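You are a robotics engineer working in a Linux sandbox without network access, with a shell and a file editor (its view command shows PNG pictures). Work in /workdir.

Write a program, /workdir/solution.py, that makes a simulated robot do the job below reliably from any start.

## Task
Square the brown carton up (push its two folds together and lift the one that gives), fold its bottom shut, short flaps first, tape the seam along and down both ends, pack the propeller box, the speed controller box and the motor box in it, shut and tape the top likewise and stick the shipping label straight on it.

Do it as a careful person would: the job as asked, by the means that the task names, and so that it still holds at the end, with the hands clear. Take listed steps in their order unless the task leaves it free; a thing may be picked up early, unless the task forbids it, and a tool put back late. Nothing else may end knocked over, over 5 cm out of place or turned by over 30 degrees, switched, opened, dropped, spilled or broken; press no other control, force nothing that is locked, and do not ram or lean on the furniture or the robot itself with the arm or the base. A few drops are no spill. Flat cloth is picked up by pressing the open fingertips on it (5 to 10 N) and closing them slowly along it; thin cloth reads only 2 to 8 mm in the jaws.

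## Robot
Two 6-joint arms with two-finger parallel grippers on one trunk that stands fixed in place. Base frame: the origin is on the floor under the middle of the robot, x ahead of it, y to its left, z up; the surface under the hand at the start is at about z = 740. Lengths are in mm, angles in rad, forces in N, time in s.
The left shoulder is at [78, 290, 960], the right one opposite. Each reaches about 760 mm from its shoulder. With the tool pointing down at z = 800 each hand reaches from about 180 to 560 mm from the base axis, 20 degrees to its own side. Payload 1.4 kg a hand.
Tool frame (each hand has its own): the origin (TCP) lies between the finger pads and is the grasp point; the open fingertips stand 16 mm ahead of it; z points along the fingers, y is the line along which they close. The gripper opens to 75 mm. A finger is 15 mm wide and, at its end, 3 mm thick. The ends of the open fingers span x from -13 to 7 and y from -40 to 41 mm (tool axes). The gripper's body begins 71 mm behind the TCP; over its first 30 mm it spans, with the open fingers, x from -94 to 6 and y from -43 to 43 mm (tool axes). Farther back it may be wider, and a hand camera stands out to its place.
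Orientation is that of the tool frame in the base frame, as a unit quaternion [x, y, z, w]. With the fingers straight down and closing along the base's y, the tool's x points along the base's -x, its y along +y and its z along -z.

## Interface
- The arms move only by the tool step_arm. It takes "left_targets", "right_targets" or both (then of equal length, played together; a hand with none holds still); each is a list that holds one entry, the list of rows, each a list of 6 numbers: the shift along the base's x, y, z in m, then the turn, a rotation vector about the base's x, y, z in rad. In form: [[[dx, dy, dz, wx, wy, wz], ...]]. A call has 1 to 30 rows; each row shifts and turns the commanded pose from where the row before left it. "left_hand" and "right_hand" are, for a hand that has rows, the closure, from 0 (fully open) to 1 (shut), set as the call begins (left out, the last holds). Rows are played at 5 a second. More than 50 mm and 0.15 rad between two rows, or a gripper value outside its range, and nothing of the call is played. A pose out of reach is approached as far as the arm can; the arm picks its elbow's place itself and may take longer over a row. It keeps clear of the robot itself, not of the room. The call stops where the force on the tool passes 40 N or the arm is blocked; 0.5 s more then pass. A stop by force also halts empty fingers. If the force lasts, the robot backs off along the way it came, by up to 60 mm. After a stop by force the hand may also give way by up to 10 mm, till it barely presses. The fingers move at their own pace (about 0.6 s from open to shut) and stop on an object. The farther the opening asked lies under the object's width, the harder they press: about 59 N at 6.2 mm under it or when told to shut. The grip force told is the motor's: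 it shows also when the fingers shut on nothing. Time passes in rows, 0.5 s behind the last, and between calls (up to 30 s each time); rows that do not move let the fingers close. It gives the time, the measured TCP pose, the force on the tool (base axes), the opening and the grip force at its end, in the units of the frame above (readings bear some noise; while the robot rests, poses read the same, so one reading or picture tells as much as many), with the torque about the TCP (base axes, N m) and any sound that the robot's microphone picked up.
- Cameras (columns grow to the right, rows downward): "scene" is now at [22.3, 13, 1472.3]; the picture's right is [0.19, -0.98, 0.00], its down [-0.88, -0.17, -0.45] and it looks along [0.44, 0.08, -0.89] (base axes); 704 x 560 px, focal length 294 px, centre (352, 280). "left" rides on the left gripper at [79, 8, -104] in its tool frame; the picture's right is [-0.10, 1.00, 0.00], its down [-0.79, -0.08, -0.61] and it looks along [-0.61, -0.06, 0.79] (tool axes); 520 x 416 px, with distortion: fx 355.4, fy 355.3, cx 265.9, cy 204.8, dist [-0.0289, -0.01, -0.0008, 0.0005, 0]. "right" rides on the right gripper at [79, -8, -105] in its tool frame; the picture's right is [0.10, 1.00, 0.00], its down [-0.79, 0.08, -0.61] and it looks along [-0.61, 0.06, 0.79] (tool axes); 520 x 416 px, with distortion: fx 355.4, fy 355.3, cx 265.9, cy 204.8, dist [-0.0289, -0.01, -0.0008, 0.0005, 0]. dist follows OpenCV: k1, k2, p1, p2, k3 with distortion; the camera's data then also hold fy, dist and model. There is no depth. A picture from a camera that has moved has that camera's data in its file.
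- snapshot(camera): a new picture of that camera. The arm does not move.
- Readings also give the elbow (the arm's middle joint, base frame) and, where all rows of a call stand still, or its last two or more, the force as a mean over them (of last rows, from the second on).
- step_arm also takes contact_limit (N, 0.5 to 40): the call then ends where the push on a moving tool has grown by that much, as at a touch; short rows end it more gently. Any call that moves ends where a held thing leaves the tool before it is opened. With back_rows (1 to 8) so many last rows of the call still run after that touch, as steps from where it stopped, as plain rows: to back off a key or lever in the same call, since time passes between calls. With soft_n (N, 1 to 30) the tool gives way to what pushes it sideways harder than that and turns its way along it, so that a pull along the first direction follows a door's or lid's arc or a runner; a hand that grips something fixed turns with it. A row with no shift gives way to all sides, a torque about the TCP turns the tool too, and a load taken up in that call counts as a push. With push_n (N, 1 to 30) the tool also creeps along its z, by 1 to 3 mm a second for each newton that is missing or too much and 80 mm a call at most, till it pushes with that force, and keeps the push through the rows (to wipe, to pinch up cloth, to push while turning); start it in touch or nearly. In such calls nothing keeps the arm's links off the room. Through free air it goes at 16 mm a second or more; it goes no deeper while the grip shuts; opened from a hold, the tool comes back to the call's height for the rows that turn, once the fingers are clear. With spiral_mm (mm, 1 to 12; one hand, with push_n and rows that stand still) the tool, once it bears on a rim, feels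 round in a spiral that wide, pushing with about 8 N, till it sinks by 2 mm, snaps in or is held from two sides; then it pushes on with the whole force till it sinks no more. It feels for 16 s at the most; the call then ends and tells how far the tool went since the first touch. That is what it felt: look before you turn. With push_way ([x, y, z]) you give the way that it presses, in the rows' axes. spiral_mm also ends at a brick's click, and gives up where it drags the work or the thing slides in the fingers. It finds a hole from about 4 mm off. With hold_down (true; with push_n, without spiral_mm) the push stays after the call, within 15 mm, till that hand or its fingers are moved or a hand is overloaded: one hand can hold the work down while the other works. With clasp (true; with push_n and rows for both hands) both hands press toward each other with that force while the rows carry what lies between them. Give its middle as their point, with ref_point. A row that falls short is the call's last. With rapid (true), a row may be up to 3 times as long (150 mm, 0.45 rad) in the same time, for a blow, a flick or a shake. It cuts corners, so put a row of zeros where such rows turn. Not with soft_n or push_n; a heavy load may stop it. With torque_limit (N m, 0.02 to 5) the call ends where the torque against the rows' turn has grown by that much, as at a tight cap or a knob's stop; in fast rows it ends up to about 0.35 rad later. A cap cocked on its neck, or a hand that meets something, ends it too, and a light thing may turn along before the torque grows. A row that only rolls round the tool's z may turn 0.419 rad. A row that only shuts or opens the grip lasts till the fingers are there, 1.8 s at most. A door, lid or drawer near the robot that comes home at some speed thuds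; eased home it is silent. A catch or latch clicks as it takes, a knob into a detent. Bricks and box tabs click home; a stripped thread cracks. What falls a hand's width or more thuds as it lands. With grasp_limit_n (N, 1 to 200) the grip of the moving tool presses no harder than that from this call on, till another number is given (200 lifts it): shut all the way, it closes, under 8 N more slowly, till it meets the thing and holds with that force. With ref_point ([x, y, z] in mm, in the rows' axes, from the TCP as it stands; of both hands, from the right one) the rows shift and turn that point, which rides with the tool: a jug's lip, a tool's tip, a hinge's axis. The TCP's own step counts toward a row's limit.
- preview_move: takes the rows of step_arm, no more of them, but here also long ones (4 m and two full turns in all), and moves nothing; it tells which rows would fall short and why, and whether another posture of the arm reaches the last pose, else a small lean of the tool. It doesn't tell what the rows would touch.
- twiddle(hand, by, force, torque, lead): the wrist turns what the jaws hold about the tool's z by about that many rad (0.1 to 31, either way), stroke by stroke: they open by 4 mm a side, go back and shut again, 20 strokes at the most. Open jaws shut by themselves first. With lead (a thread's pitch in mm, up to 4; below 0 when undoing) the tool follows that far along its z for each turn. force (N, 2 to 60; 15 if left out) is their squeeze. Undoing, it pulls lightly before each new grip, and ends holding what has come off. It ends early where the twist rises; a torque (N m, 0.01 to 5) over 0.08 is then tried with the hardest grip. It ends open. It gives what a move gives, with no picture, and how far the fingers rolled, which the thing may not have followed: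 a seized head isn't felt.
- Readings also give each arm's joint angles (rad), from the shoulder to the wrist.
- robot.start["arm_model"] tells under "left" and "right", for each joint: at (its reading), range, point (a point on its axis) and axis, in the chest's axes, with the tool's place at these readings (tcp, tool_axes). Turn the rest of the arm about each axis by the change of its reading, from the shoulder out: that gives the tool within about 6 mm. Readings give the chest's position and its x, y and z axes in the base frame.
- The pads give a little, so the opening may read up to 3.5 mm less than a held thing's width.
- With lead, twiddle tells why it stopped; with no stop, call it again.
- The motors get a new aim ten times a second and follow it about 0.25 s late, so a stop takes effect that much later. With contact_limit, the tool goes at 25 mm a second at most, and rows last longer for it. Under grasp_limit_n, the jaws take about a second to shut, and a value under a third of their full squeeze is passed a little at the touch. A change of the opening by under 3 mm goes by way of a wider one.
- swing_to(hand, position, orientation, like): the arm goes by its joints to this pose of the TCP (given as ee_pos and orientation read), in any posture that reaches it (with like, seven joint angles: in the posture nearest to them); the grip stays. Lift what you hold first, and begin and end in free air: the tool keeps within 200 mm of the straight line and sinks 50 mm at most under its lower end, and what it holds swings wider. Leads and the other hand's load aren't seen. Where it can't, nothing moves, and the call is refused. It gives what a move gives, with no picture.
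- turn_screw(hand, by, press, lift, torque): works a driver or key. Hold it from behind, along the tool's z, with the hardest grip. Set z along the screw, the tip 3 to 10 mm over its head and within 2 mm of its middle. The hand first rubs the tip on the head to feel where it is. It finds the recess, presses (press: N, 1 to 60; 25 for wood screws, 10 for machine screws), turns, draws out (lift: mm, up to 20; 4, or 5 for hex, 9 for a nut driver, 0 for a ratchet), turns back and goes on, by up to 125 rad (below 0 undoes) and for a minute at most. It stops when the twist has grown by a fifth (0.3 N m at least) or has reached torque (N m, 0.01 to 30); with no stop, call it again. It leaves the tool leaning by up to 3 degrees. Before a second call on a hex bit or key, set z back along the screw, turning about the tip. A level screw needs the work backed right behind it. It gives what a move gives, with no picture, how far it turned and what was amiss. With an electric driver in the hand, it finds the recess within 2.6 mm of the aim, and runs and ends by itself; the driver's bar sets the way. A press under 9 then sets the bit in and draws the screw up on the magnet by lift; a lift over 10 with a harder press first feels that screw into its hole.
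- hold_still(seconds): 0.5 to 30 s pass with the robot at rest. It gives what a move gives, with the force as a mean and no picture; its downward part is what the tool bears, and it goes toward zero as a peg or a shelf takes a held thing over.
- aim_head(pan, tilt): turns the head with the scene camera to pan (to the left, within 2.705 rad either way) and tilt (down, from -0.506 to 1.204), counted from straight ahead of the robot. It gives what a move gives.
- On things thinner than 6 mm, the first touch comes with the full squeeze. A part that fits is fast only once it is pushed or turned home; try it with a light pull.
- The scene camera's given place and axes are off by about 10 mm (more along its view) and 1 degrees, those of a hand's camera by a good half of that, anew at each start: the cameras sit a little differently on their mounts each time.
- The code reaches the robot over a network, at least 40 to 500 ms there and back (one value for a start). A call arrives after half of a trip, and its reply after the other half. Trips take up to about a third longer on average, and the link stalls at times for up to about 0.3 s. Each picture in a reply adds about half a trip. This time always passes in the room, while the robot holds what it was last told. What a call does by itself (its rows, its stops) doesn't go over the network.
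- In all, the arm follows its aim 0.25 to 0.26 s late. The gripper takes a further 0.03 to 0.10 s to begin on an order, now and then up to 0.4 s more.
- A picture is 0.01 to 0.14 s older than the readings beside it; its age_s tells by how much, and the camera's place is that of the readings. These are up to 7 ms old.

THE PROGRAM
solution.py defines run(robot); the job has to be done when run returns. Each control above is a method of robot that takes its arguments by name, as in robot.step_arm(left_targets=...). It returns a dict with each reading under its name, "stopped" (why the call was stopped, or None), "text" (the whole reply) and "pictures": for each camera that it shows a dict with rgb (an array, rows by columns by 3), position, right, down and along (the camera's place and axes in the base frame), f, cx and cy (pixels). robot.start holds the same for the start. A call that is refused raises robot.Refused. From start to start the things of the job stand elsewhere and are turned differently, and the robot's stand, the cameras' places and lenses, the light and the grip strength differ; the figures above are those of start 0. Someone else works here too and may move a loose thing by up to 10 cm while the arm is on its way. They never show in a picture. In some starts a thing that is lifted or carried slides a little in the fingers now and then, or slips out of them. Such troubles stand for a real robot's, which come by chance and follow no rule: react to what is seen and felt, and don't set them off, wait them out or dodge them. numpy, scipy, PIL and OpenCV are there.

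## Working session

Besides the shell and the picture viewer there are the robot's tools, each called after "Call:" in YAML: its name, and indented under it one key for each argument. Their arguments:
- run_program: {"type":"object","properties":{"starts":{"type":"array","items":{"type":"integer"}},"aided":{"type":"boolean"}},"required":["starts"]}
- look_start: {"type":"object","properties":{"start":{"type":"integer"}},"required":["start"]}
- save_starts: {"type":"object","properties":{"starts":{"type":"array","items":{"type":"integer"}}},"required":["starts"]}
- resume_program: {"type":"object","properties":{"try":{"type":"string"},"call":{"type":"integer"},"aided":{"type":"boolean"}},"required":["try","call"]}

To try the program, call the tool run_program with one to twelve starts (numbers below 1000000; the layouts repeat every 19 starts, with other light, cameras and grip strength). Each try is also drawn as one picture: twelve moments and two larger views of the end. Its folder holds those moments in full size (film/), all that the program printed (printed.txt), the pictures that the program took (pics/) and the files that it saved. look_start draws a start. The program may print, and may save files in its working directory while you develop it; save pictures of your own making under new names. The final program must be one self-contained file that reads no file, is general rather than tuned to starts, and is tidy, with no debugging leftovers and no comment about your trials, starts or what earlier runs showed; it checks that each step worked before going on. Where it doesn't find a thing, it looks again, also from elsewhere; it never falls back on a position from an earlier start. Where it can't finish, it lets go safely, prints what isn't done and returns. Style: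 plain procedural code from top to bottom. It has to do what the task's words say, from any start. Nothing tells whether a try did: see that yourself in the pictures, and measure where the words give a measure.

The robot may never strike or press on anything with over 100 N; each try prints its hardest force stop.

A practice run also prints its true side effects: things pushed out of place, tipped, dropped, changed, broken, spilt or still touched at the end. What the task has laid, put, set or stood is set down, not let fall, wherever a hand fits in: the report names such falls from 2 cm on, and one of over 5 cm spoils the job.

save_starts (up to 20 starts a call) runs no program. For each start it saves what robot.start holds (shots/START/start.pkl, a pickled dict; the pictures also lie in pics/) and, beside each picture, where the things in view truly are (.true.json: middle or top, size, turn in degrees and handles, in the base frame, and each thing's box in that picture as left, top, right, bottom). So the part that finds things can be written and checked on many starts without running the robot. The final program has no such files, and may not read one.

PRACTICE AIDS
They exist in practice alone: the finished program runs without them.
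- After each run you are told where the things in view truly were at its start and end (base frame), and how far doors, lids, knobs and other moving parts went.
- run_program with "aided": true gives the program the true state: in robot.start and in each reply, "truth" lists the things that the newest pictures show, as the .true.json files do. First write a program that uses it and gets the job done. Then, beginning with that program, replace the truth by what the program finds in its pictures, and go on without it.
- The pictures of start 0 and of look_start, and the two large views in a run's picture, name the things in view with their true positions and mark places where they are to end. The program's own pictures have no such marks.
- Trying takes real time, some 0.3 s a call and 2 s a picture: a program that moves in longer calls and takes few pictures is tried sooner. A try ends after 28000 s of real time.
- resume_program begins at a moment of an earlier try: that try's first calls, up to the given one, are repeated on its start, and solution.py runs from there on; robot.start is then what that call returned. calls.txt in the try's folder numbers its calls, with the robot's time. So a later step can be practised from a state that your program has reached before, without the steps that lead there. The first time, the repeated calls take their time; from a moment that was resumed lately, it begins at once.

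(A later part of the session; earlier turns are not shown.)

```bash
cd /workdir; cat src/i_handling.py src/z_run.py
```

```text
# ------------------------------------------------------------------ picking and putting

def gun_grasp(pitch, roll):
    """The open fingers astride the handle, as near to the roll as their backs allow."""
    return Goal(np.array([-38 if roll else -54, -16.5, GUN_HEIGHT + 2]), tool(0, pitch, 0, roll), jaws=48.0)


def box_grasp(name, yaw, pitch, ahead=0, depth=18):
    """The open fingers astride a box, with the camera toward yaw and the tips so far ahead."""
    width, height = BOXES[name][1:]
    return Goal(Rz(yaw) @ [ahead, 0, TABLE + height - depth], tool(yaw, pitch, 0, 180), TIP,
                min(width + 20, 75.0), squeeze=BOX_SQUEEZE)


def holding(name, grasp):
    """A grasp, in the thing's own frame, shut on that thing."""
    tcp = grasp.p - grasp.R @ grasp.point
    if name in BOXES:
        spheres = body_of(solids_of(name, ZERO))
        width, mass, middle = BOXES[name][1], BOX_MASS, spheres[:, :3].mean(0)
    else:
        spheres = GUN_SPHERES + [0, 0, GUN_HEIGHT, 0]
        width, mass, middle = GUN_HANDLE, GUN_MASS, GUN_MIDDLE + GUN_HEIGHT * UP
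    spheres = np.c_[(spheres[:, :3] - tcp) @ grasp.R, spheres[:, 3]]
    return grasp._replace(jaws=0.0, cargo=Cargo(name, width, mass, (middle - tcp) @ grasp.R, spheres))


def box_yaws(name):
    return range(0, 360, 90 if BOXES[name][0] == BOXES[name][1] else 180)


def grasp_ease(name, hand, grasp, places):
    """The ease of taking a thing from each of some places, or of putting it there."""
    lifted = shifted(holding(name, grasp), 60 * UP, jaws=grasp.jaws)
    poses = [{hand: goal} for goal in (grasp, backed(grasp, 75), lifted)]
    return ease(poses, places, obstacles(name), slack=4)


def check_hold(hand):
    cargo = world.arms[hand].goal.cargo
    if abs(opening(hand) + 1.5 - cargo.width) > 4.5:
        raise Trouble('the %s is not in the hand' % cargo.name)


def pick(name, hand, grasp):
    place = world.places[name]
    goal = placed(grasp, place)
    travel(rest=3, **{hand: backed(goal, 75)})
    seen = find(take(hand), name, place)
    if seen is not None and has_moved(seen, place, 90):
        world.places[name] = seen
        raise Trouble('the %s has moved' % name)
    move(rest=2, **{hand: goal})
    settle(hand)
    if norm(measured(hand).p - goal.p) > 6:
        raise Trouble('the fingers do not get round the ' + name)
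    grip(hand, 0.0, grasp.squeeze)
    held = placed(holding(name, grasp), place)
    if abs(opening(hand) + 1.5 - held.cargo.width) > 4.5:
        grip(hand, grasp.jaws)
        raise Trouble('the fingers have missed the ' + name)
    del world.places[name]
    move(**{hand: [held, shifted(held, 60 * UP)]})
    check_hold(hand)


def let_go(hand, goal, jaws):
    """Lower the cargo the last bit to a goal, until it rests, and open the fingers."""
    move(rest=2, **{hand: shifted(goal, 8 * UP)})
    settle(hand, within=3)
    check_hold(hand)
    move(step=4, **{hand: shifted(goal, force=-UP)})
    move(rest=2, **{hand: goal._replace(cargo=NOTHING)})
    grip(hand, jaws, goal.squeeze)


def put(name, hand, grasp, place):
    goal = placed(holding(name, grasp), place)
    travel(**{hand: shifted(goal, 60 * UP)})
    let_go(hand, goal, grasp.jaws)
    world.places[name] = place
    move(step=15, **{hand: backed(world.arms[hand].goal, 75)})


def spots_for(name):
    """The free places on the table that a thing could be put in."""
    if name in BOXES:
        spots = grid(range(220, 600, 35), range(-400, 300, 35), range(-180, 180, 30))
    else:
        spots = grid(range(300, 600, 25), range(-720, -400, 25), range(-30, 91, 10))
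    points = at_place(body_of(solids_of(name, ZERO))[:, :3], spots[:, None])
    spheres = np.insert(points, 3, 0, axis=-1)
    low, high = points.min(1), points.max(1)
    free = (low[:, 0] > world.front) & (high[:, 1] < 310) & (low[:, 1] > min(world.homes['tape gun'][1] - 290, -750))
    return spots[free][gaps(spheres[free], obstacles(name)).min(-1) > 25]


def relocate(name, spots, worth):
    """Move a thing to one of some spots: one that is easy and worth much, and near if possible."""
    seek(name)
    place, best = world.places[name], (0,)
    if name in BOXES:
        grasps = [box_grasp(name, yaw, pitch, ahead) for ahead in (0, 20 - BOXES[name][0] / 2)
                  for yaw in box_yaws(name) for pitch in (0, -15, 15, -30, 30)]
    else:
        grasps = [gun_grasp(pitch, roll) for pitch in (0, 15, 30, 45) for roll in (0, 180)]
    good = np.flatnonzero(worth > 0)
    good = good[np.argsort(norm(spots[good] - place, axis=1) / 2000 - worth[good])[:250]]
    spots, worth = spots[good], worth[good] * (1 - norm(spots[good] - place, axis=1) / 3000)
    for hand in HANDS:
        for grasp in grasps:
            first = grasp_ease(name, hand, grasp, place[None])[0]
            if first > 0.2 and len(spots):
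                score = min(first, 1.2) * np.minimum(grasp_ease(name, hand, grasp, spots) - 0.4, 0.8) * worth
                if score.max() > best[0]:
                    best = score.max(), hand, grasp, spots[score.argmax()]
    if not best[0]:
        return False
    hand, grasp, spot = best[1:]
    pick(name, hand, grasp)
    put(name, hand, grasp, spot)
    return True


def out_of(room, name, spots):
    """For each spot, 1 if a thing there is well out of some room, down to 0 if it is in the way."""
    low = room[room[:, 2] - room[:, 3] < TABLE + 90]
    apart = np.array([gaps(low, solids_of(name, spot)).min(initial=200) for spot in spots])
    return np.clip((apart - 18) / 25, 0, 1)


def put_aside(name, room):
    """Move a thing out of some room; the gun goes where it can be taken up for taping."""
    spots = spots_for(name)
    worth = out_of(room, name, spots) * (0.3 + 0.7 * out_of(world.room, name, spots))
    if name not in BOXES:
        worth *= np.clip(grasp_ease(name, 'right', TAPING_GRASP, spots) - 0.6, 0, 0.6)
    return relocate(name, spots, worth)


def is_in(room, name):
    return gaps(room, solids_of(name, world.places[name])).min() < 12


def make_room(room):
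    """Put aside a thing that lies in some room, and tell whether there was one."""
    blocking = [name for name in loose_things() if is_in(room, name)]
    if blocking and not any(put_aside(name, room) for name in blocking + loose_things()):
        raise Trouble('the %s is in the way' % blocking[0])
    return bool(blocking)


def beside(place, distance):
    """A place moved to its own left."""
    return place + Rz(place[2]) @ (distance * LEFT)


def shoving_goal(hand, pitch, out=0, push=0):
    """Open fingertips against a side of the feeder."""
    inward = SIDE[hand] * LEFT
    return Goal(FEEDER.mean(0) + 3 * UP - (59 + out) * inward, tool(0, pitch, SIDE[hand] * 50, SIDE[hand] * 90),
                HEEL, 60.0, push * inward)


def plan_shove(distance):
    """The hand, its pitch and the room for pushing the feeder to its left, or back."""
    hand, place = 'right' if distance > 0 else 'left', world.places['label feeder']
    body = body_of(solids_of('label feeder', ZERO))
    styles = {pitch: [{hand: backed(shoving_goal(hand, pitch, 12), 0, up), 'body': body, 'share': share}
                      for share in np.linspace(0, 1, 5) for up in (0, 50)] for pitch in (10, 25, -5, 40, 52)}
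    solids = obstacles('label feeder', 'carton', *loose_things())
    eases = [ease(poses, beside(place, distance)[None], solids, start=place)[0] for poses in styles.values()]
    pitch = list(styles)[np.minimum(eases, 1).argmax()]
    return hand, pitch, room_of(styles[pitch], beside(place, distance), place)


def shove(distance):
    """Push the feeder, which is too wide for the jaws, to its left or back."""
    for _ in range(4):
        hand, pitch, room = plan_shove(distance)
        if not make_room(room):
            break
    start = world.places['label feeder']
    end = beside(start, distance)
    travel(**{hand: placed(backed(shoving_goal(hand, pitch, 12), 0, 50), start)})
    move(rest=2, **{hand: [placed(shoving_goal(hand, pitch, out), start) for out in (12, 0)]})
    move(**{hand: placed(shoving_goal(hand, pitch, push=3), start)})
    for push in (3, 5, 7, 9):
        move(step=8, rest=2, **{hand: placed(shoving_goal(hand, pitch, push=push), end)})
        if SIDE[hand] * (world.arms[hand].goal.p - measured(hand).p)[1] < 8:
            break
    world.places['label feeder'] = end
    move(**{hand: [placed(backed(shoving_goal(hand, pitch, 12), 0, up), end) for up in (0, 50)]})
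    seek('label feeder')


def withdraw():
    """Let go of the work, set down what is held, and draw the hands back."""
    for hand in HANDS:
        adopt(hand)
        goal = world.arms[hand].goal
        if goal.cargo.name and abs(opening(hand) + 1.5 - goal.cargo.width) > 4.5:
            goal = goal._replace(cargo=NOTHING)
        if not goal.cargo.name:
            move(rest=4, **{hand: goal._replace(jaws=min(opening(hand) + 12, 75.0))})
        goal = world.arms[hand].goal
        ways = [backed(goal, back, up) for back, up in ((50, 20), (25, 50), (0, 50), (20, 0), (0, 0))]
        move(**{hand: next(way for way in ways if solve(hand, way)[1] > 0 or way is ways[-1])})
    park()
    for hand in HANDS:
        renew_aim(hand)


# ------------------------------------------------------------------ the job

def carton_jobs():
    """The jobs on the carton, each with the place near which it is done; the widest come first."""
    tubes = [Carton(ZERO, turns, 90.0, np.repeat([90.0 * (turns > INVERTED), 0], 4)) for turns in range(4)]
    jobs = [(squaring(world.carton), SQUARING_PLACE)]
    jobs += [(turning(tube), TURNING_PLACE) for tube in tubes[LYING::-1]]
    for tube in tubes[INVERTED], tubes[UPRIGHT]:
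        jobs.append((short_folding(tube) + long_folding(tube) + carrying(tube), FOLDING_PLACE[tube.turns]))
        jobs.append((taping(tube) + carrying(tube), TAPING_PLACE[tube.turns]))
    return jobs


def plan_room():
    """How far the feeder has to go to its left, and the room that the whole job then takes."""
    feeder, jobs = world.places['label feeder'], carton_jobs()
    for distance in (0, 50, 90, 130, 165, 200):
        world.places['label feeder'] = beside(feeder, distance)
        if all(job_ease(job, around + NEARBY).max() > (0.85 if distance else 0.55) for job, around in jobs[:4]):
            break
    places = [choose(around, job_ease(job, around + NEARBY))[0] for job, around in jobs]
    rooms = [best_styles(job, place)[1] for (job, _), place in zip(jobs, places)]
    rooms.append(best_styles(carrying(world.carton), places[0], world.carton.place)[1])
    packed = Carton(FOLDING_PLACE[UPRIGHT], UPRIGHT, 90.0, np.zeros(8))
    rooms.append(body_of(carton_slabs(packed)) + [0, 0, 0, 65])
    world.places['label feeder'] = feeder
    return distance, np.vstack(rooms + ([plan_shove(distance)[2]] if distance else []))


def clear_table():
    """Put aside what lies in the room that the job takes."""
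    distance, world.room = plan_room()
    for name in loose_things():
        if is_in(world.room, name):
            put_aside(name, world.room)
    if distance:
        shove(distance)
    survey()


def invert():
    turn_to(INVERTED, lambda carton: short_folding(carton) + long_folding(carton))


def set_upright():
    turn_to(UPRIGHT, lambda carton: packing(carton) + short_folding(carton))


def tidy_up():
    """Put the feeder and the gun back, with the carton out of their way."""
    homes = world.homes
    taken = np.concatenate([solids_of(name, homes[name]) for name in ('label feeder', 'tape gun')])
    if gaps(body_of(carton_slabs(world.carton)), taken).min() < 25:
        carry(lambda carton: carrying(carton)[2:], np.clip(homes['carton'], (380, -300, -5), (440, -100, 20)))
    for _ in range(3):
        seek('label feeder')
        place = world.places['label feeder']
        distance = (Rz(-place[2]) @ (homes['label feeder'] - place))[1]
        if abs(distance) > 12:
            shove(distance)
    seek('tape gun')
    if has_moved(world.places['tape gun'], homes['tape gun']):
        relocate('tape gun', homes['tape gun'][None], np.ones(1))
    for name in ('label feeder', 'tape gun'):
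        seek(name)
        off = world.places[name] - homes[name]
        if norm(off[:2]) > 35 or abs(wrap(off[2])) > 20:
            raise Trouble('the %s is not back in its place' % name)


STEPS = (('find the things', take_stock),
         ('make room', clear_table),
         ('square the carton up', square_up),
         ('stand it on its head', invert),
         ('fold the short bottom flaps', fold_short_flaps),
         ('fold the long bottom flaps', bend_long_flaps),
         ('tape the bottom', tape_seam),
         ('turn it upright', set_upright),
         ('pack the boxes', pack),
         ('fold the short top flaps', fold_short_flaps),
         ('fold the long top flaps', bend_long_flaps),
         ('tape the top', tape_seam),
         ('stick the label on', stick_label),
         ('put the feeder and the gun back', tidy_up))


def attempt(name, step):
    """Do a step; after a trouble, draw back, look again and go on from what is seen."""
    for tries in range(5):
        try:
            if tries:
                withdraw()
                if step != take_stock:
                    survey()
            step()
            return True
        except (Trouble, world.robot.Refused) as trouble:
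            print('%s: %s' % (name, trouble))
    return False


def start(robot):
    world.places, world.carton, world.maybe = {}, None, []
    world.head_errors, world.packed, world.stowage = np.zeros(6), [], None
    start_arms(robot)


def run(robot):
    start(robot)
    for k, (name, step) in enumerate(STEPS):
        if not attempt(name, step):
            print('Not done: ' + ', '.join(name for name, _ in STEPS[k:]))
            break
    withdraw()
```

```bash
cd /workdir; cat src/j_carton.py
```

```text
# ------------------------------------------------------------------ moving the carton

def work(*poses, **options):
    """Move the hands through poses that are given about the carton's place."""
    move(**options, **{hand: [placed(pose[hand], pose.get('place', world.carton.place)) for pose in poses]
                       for hand in HANDS if hand in poses[0]})


def approach(pose):
    """Travel to a pose close to the carton, and check that the carton is still there."""
    travel(**{hand: placed(pose[hand], world.carton.place) for hand in HANDS if hand in pose})
    make_sure_of_carton()


def hovering(pose, back, up=0):
    return {key: backed(value, back, up) if key in HANDS else value for key, value in pose.items()}


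def lag(hand):
    """By how much a hand falls short of its goal, about the carton's place."""
    return Rz(-world.carton.place[2]) @ (world.arms[hand].goal.p - measured(hand).p)


def sliding_goal(hand, carton, style, out=0, squeeze=0, lift=0):
    """Shut fingertips against a fold of the flat carton, or against an end wall of the square one."""
    inward, (pitch, lean) = SIDE[hand] * LEFT, style
    R = tool(0, pitch, SIDE[hand] * lean)
    if carton.wall < 60:
        reach = LENGTH / 2 + WIDTH / 2 * cos(carton.wall)
        height = TABLE + tip_depth(R, UP) + (hand == 'right') * WIDTH * sin(carton.wall - 2) * (carton.wall > 7)
    else:
        reach = LENGTH / 2 + CARD
        height = carton_slabs(carton)[:4, :, 2].mean() - 15 * (carton.turns == INVERTED)
    return Goal((height + max(lift, 0)) * UP - (reach + tip_depth(R, LEFT) + out) * inward, R, TIP, 0.0,
                squeeze * inward + min(lift, 0) * UP)


def tilting_goal(hand, carton, style, share, out=0, squeeze=0, lift=0):
    """Open fingertips against an end wall, a share of the way through a quarter turn."""
    inward = SIDE[hand] * LEFT
    walls = carton_slabs(carton._replace(place=ZERO, turns=carton.turns + share))[:4]
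    offset = (-25, 0, 10) if carton.turns % 2 else (-12, 0, 18)
    p = walls.mean((0, 1)) + Ry(90 * share) @ offset + lift * UP - (LENGTH / 2 + CARD + out) * inward
    R = tool(0, style[0] - share * style[1], SIDE[hand] * 50, SIDE[hand] * 90)
    return Goal(p, R, HEEL, 52.0, squeeze * inward + 0.04 * lift * UP)


def clasp_goal(hand, carton, turn, style, share, out=0, squeeze=0, lift=0):
    if turn:
        return tilting_goal(hand, carton, style, share, out, squeeze, lift)
    return sliding_goal(hand, carton, style, out, squeeze, lift)


def standing_off(hand, carton, turn, style, share):
    out, up = (12, 40) if carton.wall < 60 else (26, 10)
    return backed(clasp_goal(hand, carton, turn, style, share, out), 0, up)


def carrying(carton, turn=0):
    """The job of taking the carton between both hands to a place, maybe with a quarter turn."""
    if turn:
        styles = [(first, span) for span in (86, 76) for first in range(46, 79, 4)]
    else:
        styles = [(pitch, lean) for lean in ((0, 20, -15) if carton.wall < 60 else (35, 50))
                  for pitch in (15, 30, 45, 0)]

    def poses(hand, style):
        return ([{hand: clasp_goal(hand, carton, turn, style, share, squeeze=4), 'share': share}
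                 for share in (0, 1, 1 / 3, 2 / 3)]
                + [{hand: standing_off(hand, carton, turn, style, share), 'share': share} for share in (0, 1)])
    body = [{'body': carton_body(carton._replace(turns=carton.turns + share * turn)), 'share': share}
            for share in (1, 2 / 3, 1 / 3, 0)[:3 + turn]]
    return [{style: poses(hand, style) for style in styles} for hand in HANDS] + [{None: body}]


def turning(carton):
    return carrying(carton, 1)


def plan_carry(job, around, turn=0):
    """The carton as it will stand at a good place for a job, and the ease of that place."""
    carton, places = world.carton, around + NEARBY
    after = carton._replace(turns=(carton.turns + turn) % 4)
    place, easy = choose(around, np.minimum(job_ease(job(after), places),
                                            job_ease(carrying(carton, turn), places, carton.place) + 0.1))
    return after._replace(place=place), easy


def carry(job, around, turn=0):
    """Take the carton, with a quarter turn or none, to a place that is cleared for a job."""
    for _ in range(8):
        carton = world.carton
        after, easy = plan_carry(job, around, turn)
        if easy < 0.15:
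            after, easy = plan_carry(lambda _: carrying(carton, turn)[2:], (around + carton.place) / 2, turn)
        if easy < 0.15:
            raise Trouble('there is no place for the carton')
        styles, room = best_styles(carrying(carton, turn), after.place, carton.place)
        if not make_room(np.vstack([room, best_styles(job(after), after.place)[1]])):
            break
        survey()

    def pose(share, goal=clasp_goal, **options):
        both = {hand: goal(hand, carton, turn, style, share, **options) for hand, style in zip(HANDS, styles)}
        return {**both, 'place': carton.place + share * (after.place - carton.place)}

    # The fingertips bear on the table beside the flat carton, lest they ride over it.
    flat = carton.wall < 7
    squeeze, lift = (5, 10) if turn else (3.5, -3) if flat else (4 if world.packed else 2.2, 0)
    bearing = min(lift, 0)
    approach(pose(0, standing_off))
    work(pose(0, out=10, lift=-2 * bearing), rest=2)
    settle(*HANDS, within=3)
    if flat:
        work(pose(0, out=10), pose(0, out=10, lift=bearing), step=4)
    work(pose(0, squeeze=1, lift=bearing), step=4, rest=2)
    work(pose(0, squeeze=squeeze, lift=bearing), rest=2)
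    if abs(lag('left')[1] - lag('right')[1]) > 16:
        raise Trouble('the hands do not hold the carton')
    world.maybe = [after]
    work(*[pose(share, squeeze=squeeze, lift=lift) for share in np.linspace(0, 1, 10)[1:]], step=12, turn=3.5)
    work(pose(1, squeeze=squeeze, lift=-abs(lift) / 2), step=4, rest=2)
    world.carton, world.maybe = after, [carton]
    work(pose(1), pose(1, out=10, lift=-2 * bearing), step=5)
    work(pose(1, standing_off))
    world.maybe = []
    park()
    world.maybe = [carton]
    survey()


def stands_well(job, around, moves=0):
    """Whether the carton is well enough placed for a job; less is asked after each move."""
    easy = job_ease(job(world.carton), world.carton.place[None])[0]
    return easy > 0.8 or easy > max(0.1, plan_carry(job, around)[1] - 0.25 - 0.15 * moves)


def arrange(job, around):
    """Bring the carton to where a job can be done and clear the way; gives the styles to do it in."""
    moves = 0
    for _ in range(8):
        if stands_well(job, around, moves):
            styles, room = best_styles(job(world.carton), world.carton.place)
            if not make_room(room):
                return styles
            survey()
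        else:
            carry(job, around)
            moves += 1
    raise Trouble('there is no place for the carton')


def turn_to(turns, job):
    """Roll the carton away from the robot by quarter turns, to end at the place for a job."""
    for _ in range(6):
        if world.carton.turns == turns:
            return
        arrange(turning, TURNING_PLACE)
        if (world.carton.turns + 1) % 4 == turns:
            carry(job, FOLDING_PLACE[turns], 1)
        else:
            carry(turning, TURNING_PLACE, 1)
    raise Trouble('the carton does not stand as it should')


# ------------------------------------------------------------------ squaring

def fold_pose(carton, yaws, wall, push=0, down=(0, 0), out=0):
    """The left hand as a stop at the left fold, and the right one at the fold that rises."""
    left = np.array([0, LENGTH / 2 + WIDTH / 2 * cos(carton.wall), TABLE + CARD])
    right = left - (LENGTH + WIDTH * cos(wall)) * LEFT + WIDTH * sin(wall) * UP
    force = push * unit(left - right)
    return {'left': Goal(left + (4 + out) * LEFT - CARD * UP, tool(yaws[0], 0, -48), np.array([-3.0, 3, 16]),
                         0.0, -force[1] * LEFT - down[0] * UP),
            'right': Goal(right - out * LEFT, tool(yaws[1], 0, 45), np.array([-3.0, 6, 16]),
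                          6.0, force - down[1] * UP),
            'body': carton_body(carton._replace(wall=wall), (left + right) / 2 * LEFT)}


def squaring(carton):
    def poses(key, yaw):
        way = [fold_pose(carton, (yaw, yaw), wall, push, (4, 0)) for wall, push in ((2, 10), (60, 6), (110, 5))]
        way.append(hovering(fold_pose(carton, (yaw, yaw), 2, out=8), 0, 25))
        way.append(hovering(way[0], 60) if key == 'left' else fold_pose(carton, (yaw, yaw), 135, down=(0, 5)))
        return [{key: pose[key]} for pose in way]
    offset = WIDTH / 2 * cos(carton.wall) * LEFT
    return ([{yaw: poses(key, yaw) for yaw in yaws}
             for key, yaws in (('left', (15, 0, 28)), ('right', (0, -12, -22)), ('body', (0,)))]
            + [{style: [{**pose, 'offset': offset} for pose in poses] for style, poses in part.items()}
               for part in turning(carton._replace(wall=90.0))])


def square_up():
    """Push the folds together, lift the right one and bend it well past square, as it springs back."""
    if world.carton.wall > 78:
        return
    yaws = arrange(squaring, SQUARING_PLACE)
    carton = world.carton

    def pose(*args, **options):
        return fold_pose(carton, yaws, *args, **options)

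    def shape(wall):
        shift = WIDTH / 2 * (cos(carton.wall) - cos(wall)) * LEFT
        return carton._replace(place=carton.place + Rz(carton.place[2]) @ shift, wall=wall)

    def press(walls, forces):
        work(*[{'right': pose(wall, down=(0, force))['right'], 'place': carton.place}
               for wall, force in zip(walls, forces)], rest=2)

    flat = carton.wall < 7
    wall = 2 if flat else carton.wall
    approach(hovering(pose(wall, out=8), 0, 25))
    work(pose(wall, out=8), step=5, rest=2)
    settle(*HANDS)
    work(pose(wall, 2, (1, flat)), step=3, rest=3)
    work(pose(wall, 7, (4, 2 * flat)), rest=2)
    world.maybe = [shape(wall) for wall in range(15, 100, 15)]
    if flat:
        for push in range(8, 21, 2):
            work(pose(9, push, (4, 0)), step=4, rest=3)
            if lag('right')[2] < 8 or abs(lag('left')[1] - lag('right')[1]) > 20:
                break
    for wall, push in ((14, 12), (20, 9), (30, 7), (45, 6.5), (60, 6), (75, 5.5), (90, 5), (110, 5)):
        if wall > carton.wall:
            if abs(lag('left')[1] - lag('right')[1]) > 30 or abs(lag('right')[2]) > 25:
                raise Trouble('a hand has slipped off its fold')
            work(pose(wall, push, (4, 0)), step=6, rest=2)

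    work(pose(114, 1, (2, 6)), step=8)
    work({'left': pose(114)['left']}, {'left': backed(pose(114)['left'], 60)})
    world.carton, world.maybe = shape(114), []
    park(left=5)
    world.maybe = [shape(wall) for wall in (60, 75, 90)]
    press(range(120, 139, 6), (6, 5.5, 5, 4.5))
    wait(2)   # a crease sets the better the longer it is held
    press(range(130, 76, -9), (3.5, 4, 4, 4, 3, 3))
    press([80], [0])
    move(right=backed(world.arms['right'].goal, 15, 15))
    world.carton = shape(88)
    survey()
    if world.carton.wall <= 78:
        raise Trouble('the carton has sprung back')


# ------------------------------------------------------------------ folding the flaps

def upper_flaps(carton):
    """Which flaps are the upper ones: the two short ones by hand, and the near and the far long one."""
    if carton.turns == INVERTED:
        return {'left': 3, 'right': 1}, (0, 2)
    return {'left': 7, 'right': 5}, (6, 4)


def on_flap(carton, index, angle, radius):
    """The middle of a flap, so far from its hinge, and the direction in which it shuts."""
    flap = carton_slabs(with_flaps(carton, [index], angle)._replace(place=ZERO))[4 + index]
    return (flap[0] + flap[5]) / 2 + radius * unit(flap[2] - flap[0]), unit(flap[0] - flap[1])


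def short_flap_goal(hand, carton, pitch, angle, push=1, out=0):
    p, shutting = on_flap(carton, upper_flaps(carton)[0][hand], angle, 55)
    R = tool(0, pitch, SIDE[hand] * 31, SIDE[hand] * 90)
    return Goal(p - (CARD / 2 + tip_depth(R, shutting) + out) * shutting, R, TIP, 0.0,
                push * min(3, 0.3 + angle / 40) * shutting)


def short_folding(carton):
    def pose(pitch, angle, **options):
        return {hand: short_flap_goal(hand, carton, pitch, angle, **options) for hand in HANDS}
    return [{pitch: [pose(pitch, 138), pose(pitch, 80), pose(pitch, 0), pose(pitch, 0, push=0, out=25),
                     {'body': carton_body(carton)}] for pitch in (4, -6)}]


def fold_short_flaps():
    """Push both short flaps in at once, well past shut."""
    flaps = list(upper_flaps(world.carton)[0].values())
    if world.carton.flaps[flaps].min() > 62:
        return
    pitch = arrange(short_folding, FOLDING_PLACE[world.carton.turns])[0]
    carton, first = world.carton, world.carton.flaps[flaps].min()

    def pose(angle, **options):
        return {hand: short_flap_goal(hand, carton, pitch, max(angle, carton.flaps[flap] * (angle < 100)),
                                      **options) for hand, flap in zip(HANDS, flaps)}

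    approach(pose(first, push=0, out=25))
    work(pose(first, push=0, out=10))
    world.maybe = [with_flaps(carton, flaps, angle) for angle in (40, 80)]
    for angles in np.array_split(np.arange(first, 140, 10) + (138 - first) % 10, 3):
        work(*[pose(angle) for angle in angles], step=6, rest=2)
    wait(9)
    work(*[pose(angle, push=0) for angle in range(126, 65, -12)])
    work(pose(66, push=0, out=25))
    world.carton, world.maybe = with_flaps(carton, flaps, 86), [carton]
    survey()
    if world.carton.flaps[flaps].min() <= 62:
        raise Trouble('the short flaps do not stay down')


def pinch_goal(carton, index, style, angle, down=0, jaws=0.0):
    """Fingers that come along a long flap from its end and lean with it."""
    hand, lean, roll = style
    p, shutting = on_flap(carton, index, angle, 50)
    R = tool(0, angle * np.sign(p[0]), SIDE[hand] * lean, SIDE[hand] * roll)
    return {hand: Goal(p - 85 * SIDE[hand] * LEFT, R, ZERO, jaws, -down * UP)}


def long_folding(carton):
    def poses(index, style):
        return [pinch_goal(carton, index, style, 72, 9), pinch_goal(carton, index, style, 0, 9),
                hovering(pinch_goal(carton, index, style, 0, jaws=34.0), 65),
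                hovering(pinch_goal(carton, index, style, 42, jaws=24.0), 65)]
    styles = [('left', lean, 90) for lean in (74, 62)]
    return ([{style: poses(index, style) for style in styles} for index in upper_flaps(carton)[1]]
            + [{None: [{'body': carton_body(carton)}]}])


def bend_long_flaps():
    """Pinch each long flap and bend it in, so that one hand can then press both down."""
    for k, index in enumerate(upper_flaps(world.carton)[1]):
        if world.carton.flaps[index] > 27:
            continue
        style = arrange(lambda carton: long_folding(carton)[k:], FOLDING_PLACE[world.carton.turns])[0]
        carton, first = world.carton, max(world.carton.flaps[index], 0)

        def pose(*args, **options):
            return pinch_goal(carton, index, style, *args, **options)

        approach(hovering(pose(first, jaws=34.0), 65))
        work(pose(first, jaws=34.0), rest=2)
        grip(style[0], 0.0)
        world.maybe = [with_flaps(carton, [index], 36)]
        work(pose(first, 9))
        work(*[pose(angle, 9) for angle in np.linspace(first, 72, 10)[1:]], turn=2.3, rest=2)
        work(pose(62, 6), pose(52, 3), pose(42, 1), turn=3.5)
        grip(style[0], 24.0)
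        work(hovering(pose(42, jaws=24.0), 65))
        world.carton, world.maybe = world.maybe[0], [carton]
        survey()
        if world.carton.flaps[index] <= 27:
            raise Trouble('a long flap does not stay bent')
```

```bash
cd /workdir; cat src/k_taping.py src/g_looking.py
```

```text
# ------------------------------------------------------------------ taping

TAPING_GRASP = gun_grasp(15, 180)
GUN_UPRIGHT = np.array([[0, 0, -1], [0, -1, 0], [-1, 0, 0.0]])


def top_of(carton):
    return carton_slabs(carton)[:4, :, 2].max() + CARD / 2


def roller_goal(carton, along, height, tilt, push=0, down=0):
    """The gun's roller so far along the seam and over the top, with its handle tilted ahead."""
    held = holding('tape gun', TAPING_GRASP)
    return held._replace(p=np.array([0, along, top_of(carton) + height]), R=Rx(-tilt) @ GUN_UPRIGHT @ held.R,
                         point=(GUN_ROLLER + GUN_HEIGHT * UP - held.p) @ held.R, force=push * LEFT - down * UP)


def straddle_goal(carton, angle, down=0, push=0):
    """The left fingers, one on each long flap, as those stand at an angle."""
    height = top_of(carton) + 7.5 * sin(42) + 55 * cos(angle) + CARD / 2 * (sin(angle) - 1)
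    jaws = min(2 * (71.8 - 55 * sin(angle) + CARD / 2 * cos(angle)), 75)
    return Goal(np.array([0, 65, height]), tool(0, 0, -42, -90), TIP, jaws, push * LEFT - down * UP)


def steady_goal(carton, down=0, push=0):
    """The left fingers on the far edge of the top, out of the gun's way."""
    return Goal(np.array([58, 60, top_of(carton)]), tool(-140, 50), HEEL, 0.0, push * LEFT - down * UP)


def taping(carton):
    def pose(left, *roller):
        return {'left': left, 'right': roller_goal(carton, *roller)}
    first, second = straddle_goal(carton, 90, 11.5), steady_goal(carton, 11)
    return [{None: [pose(second, 117, -50, 56, -5.5), pose(first, -117, -50, -25, 5.5),
                    pose(second, 150, -30, 45), pose(second, 117, -50, 32, -4),
                    pose(backed(straddle_goal(carton, 36), 0, 50), -145, 30, -15),
                    pose(first, -135, -50, -25), pose(first, -40, 10, 0, 1, 7),
                    pose(backed(second, 0, 40), -40, 10, 0, 1, 7), pose(second, 30, 10, 20, 1, 7),
                    pose(second, 88, 10, 50, 0, 7), {'body': carton_body(carton)}]}]


def ready_gun():
    """Lay the gun where it is out of the way and can be taken up for taping."""
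    seek('tape gun')
    place = world.places['tape gun']
    if grasp_ease('tape gun', 'right', TAPING_GRASP, place[None])[0] < 0.5:
        if not put_aside('tape gun', carton_body(world.carton) + [*world.carton.place[:2], 0, 100]):
            raise Trouble('the tape gun cannot be taken up')
        seek('tape gun')


def run_tape():
    """Hold the long flaps down, and roll the tape up one end, along the seam and down the other."""
    carton = world.carton
    flaps = list(upper_flaps(carton)[1])

    def roll(*stops, **options):
        work(*[{'right': roller_goal(carton, *stop)} for stop in stops], **options)

    def hold(*goals, **options):
        work(*[{'left': goal} for goal in goals], **options)

    def rips(count, where):
        if world.heard.count('rip') < count:
            raise Trouble('the tape has not stuck ' + where)
        world.heard = []

    first = max(carton.flaps[flaps].min(), 36)
    approach({'left': backed(straddle_goal(carton, first), 0, 50), 'right': roller_goal(carton, -145, 30, -15)})
    hold(backed(straddle_goal(carton, first), 0, 3), rest=2)
    for angle in (45, 55, 65, 75, 90):
        if angle > first or angle == 90:
            hold(straddle_goal(carton, angle, 11.5 * sin(angle)), step=6, rest=2)
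    world.maybe = [with_flaps(carton, flaps, 90)]
    if abs(lag('left')[2]) > 10:
        raise Trouble('the long flaps do not lie shut')

    world.heard = []
    roll((-135, -50, -25), step=12, rest=3)
    settle('right')
    roll((-118, -50, -25), step=5)
    work(*[{'left': straddle_goal(carton, 90, 11.5, push), 'right': roller_goal(carton, -117, -50, -25, press)}
           for push, press in ((0, 2), (-2.5, 5.5))], rest=3)
    roll((-117, -6, -25, 5.5), step=5, rest=2)
    work({'left': straddle_goal(carton, 90, 11.5), 'right': roller_goal(carton, -117, -6, -25, 1)})
    roll((-117, 4, -22), (-112, 12, -18), (-96, 12, -12), step=4, rest=2)
    settle('right')
    roll((-96, 10, -12, 0.5, 2), (-96, 10, -12, 1, 7), rest=3)
    roll((-70, 10, -5, 1, 7), (-40, 10, 0, 1, 7), step=5, rest=2)
    rips(1, 'at the start')

    hold(straddle_goal(carton, 90), rest=2)
    hold(backed(straddle_goal(carton, 90), 30, 25), step=6)
    world.carton, world.maybe = world.maybe[0], [carton]
    travel(left=placed(backed(steady_goal(carton), 0, 40), carton.place))
    hold(backed(steady_goal(carton), 0, 1), step=8, rest=2)
    hold(steady_goal(carton, 11), rest=2)
    roll((-10, 10, 8, 1, 7), (30, 10, 20, 1, 7), (60, 10, 35, 1, 7), (88, 10, 50, 0, 7), step=5, turn=3, rest=2)

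    world.arms['right'].trim = np.zeros(6)
    roll((92, 10, 52, 0, 1), (112, 14, 55), (123, 6, 56), (121, -10, 56), step=4, rest=2)
    settle('right')
    work(*[{'left': steady_goal(carton, 11, push), 'right': roller_goal(carton, 117, -10, 56, press, 0.5)}
           for push, press in ((0, -2), (2.5, -5.5))], rest=3)
    roll((117, -50, 56, -5.5, 0.5), step=4, rest=2)
    for tilt in (48, 40, 32, 26):
        if 'snap' not in world.heard:
            roll((117, -50, tilt, -4), turn=2.3, rest=2)
    work({'left': steady_goal(carton, 11), 'right': roller_goal(carton, 121, -50, 38)})
    roll((150, -30, 45), (150, 50, 40), step=8)
    hold(steady_goal(carton), backed(steady_goal(carton), 20, 40), step=8)
    if 'snap' not in world.heard:
        raise Trouble('the tape has not been cut')


def tape_seam():
    if not world.arms['right'].goal.cargo.name:
        ready_gun()
        arrange(taping, TAPING_PLACE[world.carton.turns])
        seek('tape gun')
        world.gun_rest = world.places['tape gun']
        pick('tape gun', 'right', TAPING_GRASP)
    run_tape()
    put('tape gun', 'right', TAPING_GRASP, world.gun_rest)
    survey()


# ------------------------------------------------------------------ packing

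# For each box, in the order of packing: its middle across and along the carton, how far ahead of
# it and how deep the fingertips hold it, and the hand's pitch and lean. The hand with its camera
# is nearly as long as the carton, which leaves little choice.
STOWAGE = {'propeller box': (36, 0, 22, 16, 12, 12),
           'speed controller box': (-24, 60, -16, 14, 18, -4),
           'motor box': (-24, -16, 13, 12, 1, -4)}


def stowing_grasp(name, yaw):
    ahead, depth, pitch = STOWAGE[name][2:5]
    return box_grasp(name, yaw, pitch, ahead, depth)


def stow_goal(name, style, height=0):
    """A box in the hand, so high over its place in the carton."""
    across, along, _, _, _, lean = STOWAGE[name]
    end, side = style[1:]
    held = holding(name, stowing_grasp(name, 0))
    R = Ry(-side * lean) @ Rz(90 * end)
    floor = TABLE + 2 * CARD + BOXES[name][1] / 2 * abs(sin(lean))
    p = [side * across, end * along, floor] + R @ (held.p - TABLE * UP)
    p[0] -= side * across * min(height / 160, 1)
    return held._replace(p=p + height * UP, R=R @ held.R)


def packing(carton):
    styles = [(hand, end, side) for hand in HANDS for end in (1, -1) for side in (1, -1)
              if world.stowage in (None, (end, side))]
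    names = [name for name in STOWAGE if name not in world.packed]
    return [{style: [{style[0]: stow_goal(name, style, height)} for name in names for height in (0, 180)]
             for style in styles}, {None: [{'body': carton_body(carton)}]}]


def pack_box(name):
    style = arrange(packing, FOLDING_PLACE[UPRIGHT])[0]
    hand = style[0]
    grasps = [stowing_grasp(name, yaw) for yaw in box_yaws(name)]

    def eases(places):
        return np.array([grasp_ease(name, hand, grasp, places) for grasp in grasps])

    seek(name)
    if eases(world.places[name][None]).max() < 0.4:
        spots = spots_for(name)
        if not relocate(name, spots, np.clip(eases(spots).max(0) - 0.6, 0, 0.7)):
            raise Trouble('the %s is out of reach' % name)
        seek(name)
    grasp = grasps[eases(world.places[name][None]).argmax()]
    pick(name, hand, grasp)

    approach({hand: stow_goal(name, style, 180)})
    settle(hand, within=3)
    work(*[{hand: stow_goal(name, style, height)} for height in (160, 40)], step=12)
    goal = placed(stow_goal(name, style), world.carton.place)
    let_go(hand, goal, BOXES[name][1] + 8)
    world.packed, world.stowage = world.packed + [name], style[1:]
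    work(*[{hand: stow_goal(name, style, height)._replace(jaws=BOXES[name][1] + 8, cargo=NOTHING)}
           for height in (40, 160, 180)], step=15)
    survey()


def pack():
    for name in STOWAGE:
        if name not in world.packed:
            pack_box(name)


# ------------------------------------------------------------------ labelling

def label_goal(style, height=2, jaws=0.0):
    """The fingers at the label's near end, in a frame that lies at that end and runs along it."""
    yaw, pitch, roll = style
    return Goal(np.array([16.0, 0, height]), tool(yaw, pitch, 0, roll), TIP, jaws)


def with_label(goal):
    spheres = np.array([[ahead, 0, 0] for ahead in (25, 60)]) @ goal.R + TIP
    return goal._replace(cargo=Cargo('label', 0.0, 0.0, ZERO, np.c_[spheres, [30, 30]]))


def peeling(style):
    """Up to the label, round its end, and up and back with it; about the feeder's place."""
    goal = shifted(label_goal(style, jaws=30.0), LABEL_END)
    return [shifted(goal, [-45, 0, 50]), shifted(goal, [-34, 0, 0]), goal] + [
        shifted(goal, by, jaws=0.0) for by in ([-4, 0, 13], [-14, 0, 38], [-29, 0, 68], [-45, 0, 105])]


def label_place(hand, side):
    """Where the label's near end is to lie: lengthwise on the top, beside the seam."""
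    return np.array([side * 33, -SIDE[hand] * 50, SIDE[hand] * 90])


def laying_pose(carton, style, height=6):
    hand, grasp, side, _ = style
    goal = label_goal(grasp, top_of(carton) + height)
    return {hand: placed(with_label(goal) if height > 20 else goal, label_place(hand, side))}


def pressing_pose(carton, style, along, across=0, height=0, down=0):
    hand, _, side, (yaw, pitch) = style
    R = tool(yaw, pitch)
    goal = Goal(np.array([along, across, top_of(carton) + tip_depth(R, UP) + height]), R, TIP, 0.0, -down * UP)
    return {OTHER[hand]: placed(goal, label_place(hand, side))}


def labelling(carton):
    grasps = [(hand, (yaw, pitch, roll)) for hand in HANDS for yaw in (0, -25, 25) for pitch in (60, 48)
              for roll in (90, -90)]
    eases = [ease([{hand: goal} for goal in peeling(grasp)], world.places['label feeder'][None],
                  obstacles('label feeder', 'carton'))[0] for hand, grasp in grasps]
    scores = [min(easy, 1) - abs(grasp[0]) / 100 - (60 - grasp[1]) / 50
              for easy, (hand, grasp) in zip(eases, grasps)]
    grasps = [grasps[i] for i in np.argsort(scores)[::-1][:3] if scores[i] > max(scores) - 0.35]
    styles = [(hand, grasp, side, press) for hand, grasp in grasps for side in (1, -1)
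              for press in ((150, 25), (-150, 25), (-100, 25), (100, 25))]
    return [{style: [{**laying_pose(carton, style), **pressing_pose(carton, style, 76, down=5)},
                     laying_pose(carton, style, 80), pressing_pose(carton, style, 10, height=40),
                     hovering(laying_pose(carton, style), 70)] for style in styles},
            {None: [{'body': carton_body(carton)}]}]


def stick_label():
    style = arrange(labelling, TAPING_PLACE[UPRIGHT])[0]
    carton, (hand, grasp) = world.carton, style[:2]
    seek('label feeder')
    way = [placed(goal, world.places['label feeder']) for goal in peeling(grasp)]
    travel(**{hand: way[0]})
    move(rest=2, **{hand: way[1]})
    settle(hand)
    move(step=8, rest=3, **{hand: way[2]})
    grip(hand, 0.0)
    move(step=5, **{hand: way[3:-1] + [with_label(way[-1])]})

    approach(laying_pose(carton, style, 80))
    work(laying_pose(carton, style, 40), rest=2)
    settle(hand)
    work(laying_pose(carton, style), step=5, rest=2)
    travel(**{OTHER[hand]: placed(pressing_pose(carton, style, 76, height=40)[OTHER[hand]], carton.place)})
    work(pressing_pose(carton, style, 76), step=8, rest=2)
    work(pressing_pose(carton, style, 76, down=5), rest=3)
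    goal = world.arms[hand].goal._replace(jaws=15.0, cargo=NOTHING)
    back = Rz(carton.place[2]) @ (-SIDE[hand] * LEFT)
    move(rest=3, **{hand: shifted(goal, 6 * UP)})
    move(step=5, **{hand: [shifted(goal, 6 * UP + 25 * back), shifted(goal, 40 * UP + 60 * back)]})
    park(**{hand: 5 if hand == 'left' else 30})
    work(pressing_pose(carton, style, 76), pressing_pose(carton, style, 76, height=12))
    for along, across in ((45, 0), (88, -18), (88, 18), (12, -18), (12, 18)):
        work(*[pressing_pose(carton, style, along, across, height, down)
               for height, down in ((12, 0), (0, 0), (0, 5), (0, 5), (0, 5), (0, 0), (12, 0))], step=8)
    work(pressing_pose(carton, style, 12, 18, 50))
    survey()


# ------------------------------------------------------------------ looking

def lookouts(target):
    """Views of the table from the head, with the arms drawn aside, and then from the hands."""
    for left, right in ((5, 30), (12, 80), (-8, 10), (35, 55)):
        park(left=left, right=right)
        yield take('scene')
    for hand in HANDS:
        if not world.arms[hand].goal.cargo.name:
            for goal in spread_views(hand, target, 3):
                travel(rest=4, **{hand: goal})
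                yield take(hand)
            park()


def seek(name):
    """Look for a thing until it is found."""
    near = world.places.get(name)
    for view in lookouts(np.r_[(400, -100) if near is None else near[:2], TABLE]):
        place = find(view, name, near)
        if place is not None:
            world.places[name] = place
            return
    raise Trouble('the %s is not to be seen' % name)


def has_moved(place, before, period=360):
    return norm(place[:2] - before[:2]) > 12 or abs(wrap(place[2] - before[2], period)) > 8


def survey():
    """Find the carton afresh, and with it the other things that are in view."""
    for view in lookouts(np.r_[world.carton.place[:2], TABLE + 60]):
        carton = find_carton(view, [world.carton] + world.maybe)
        if carton:
            break
    else:
        raise Trouble('the carton is not to be seen')
    world.carton, world.maybe = carton, []
    for name in loose_things() + ['label feeder']:
        place = find(view, name, world.places[name])
        if place is not None and has_moved(place, world.places[name], 90):
            world.places[name] = place


def make_sure_of_carton():
    """Check, with the hands close by, that the carton is still where it was seen."""
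    view = take('scene')
    carton = shift_carton(view, evidence(view, 'card', brown_things('carton')), world.carton)[0]
    if has_moved(carton.place, world.carton.place):
        world.carton = carton
        raise Trouble('the carton has moved')


def take_stock():
    """Find all the things, and learn from the flat carton how the arms and cameras are off."""
    world.reply = world.robot.aim_head(pan=-0.3, tilt=1.08)
    world.carton = None
    seek('tape gun')
    world.carton = Carton(np.array([400.0, -200.0, 0.0]), FLAT, 2.0, np.zeros(8))
    for view in lookouts(np.r_[world.carton.place[:2], TABLE]):
        carton = find_carton(view, [world.carton])
        if carton and view.camera == 'scene':
            world.carton = world.carton._replace(place=carton.place)
            break
    else:
        raise Trouble('the carton is not to be seen')
    for name in ('leaflet', 'label feeder', *BOXES):
        seek(name)

    views = [view]
    for hand in HANDS:
        for goal in spread_views(hand, np.r_[world.carton.place[:2], TABLE], 12):
            travel(rest=4, **{hand: goal})
            views.append(take(hand))
        park()
    make_sure_of_carton()
    errors, misses = fit_errors(views)
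    if np.median(np.concatenate(misses)) > 0.8:
        raise Trouble('the views of the carton do not agree')
    world.head_errors = errors['scene']
    for hand in HANDS:
        world.arms[hand].errors = errors[hand]
        adopt(hand)

    world.carton = world.carton._replace(place=world.carton.place + errors['carton'])
    for name in list(world.places):
        seek(name)
    world.homes = {**world.places, 'carton': world.carton.place}
    corners = obstacles('leaflet')[len(FIXTURES):].reshape(-1, 3)
    world.front = max(corners[:, 0].min(), 190)
```

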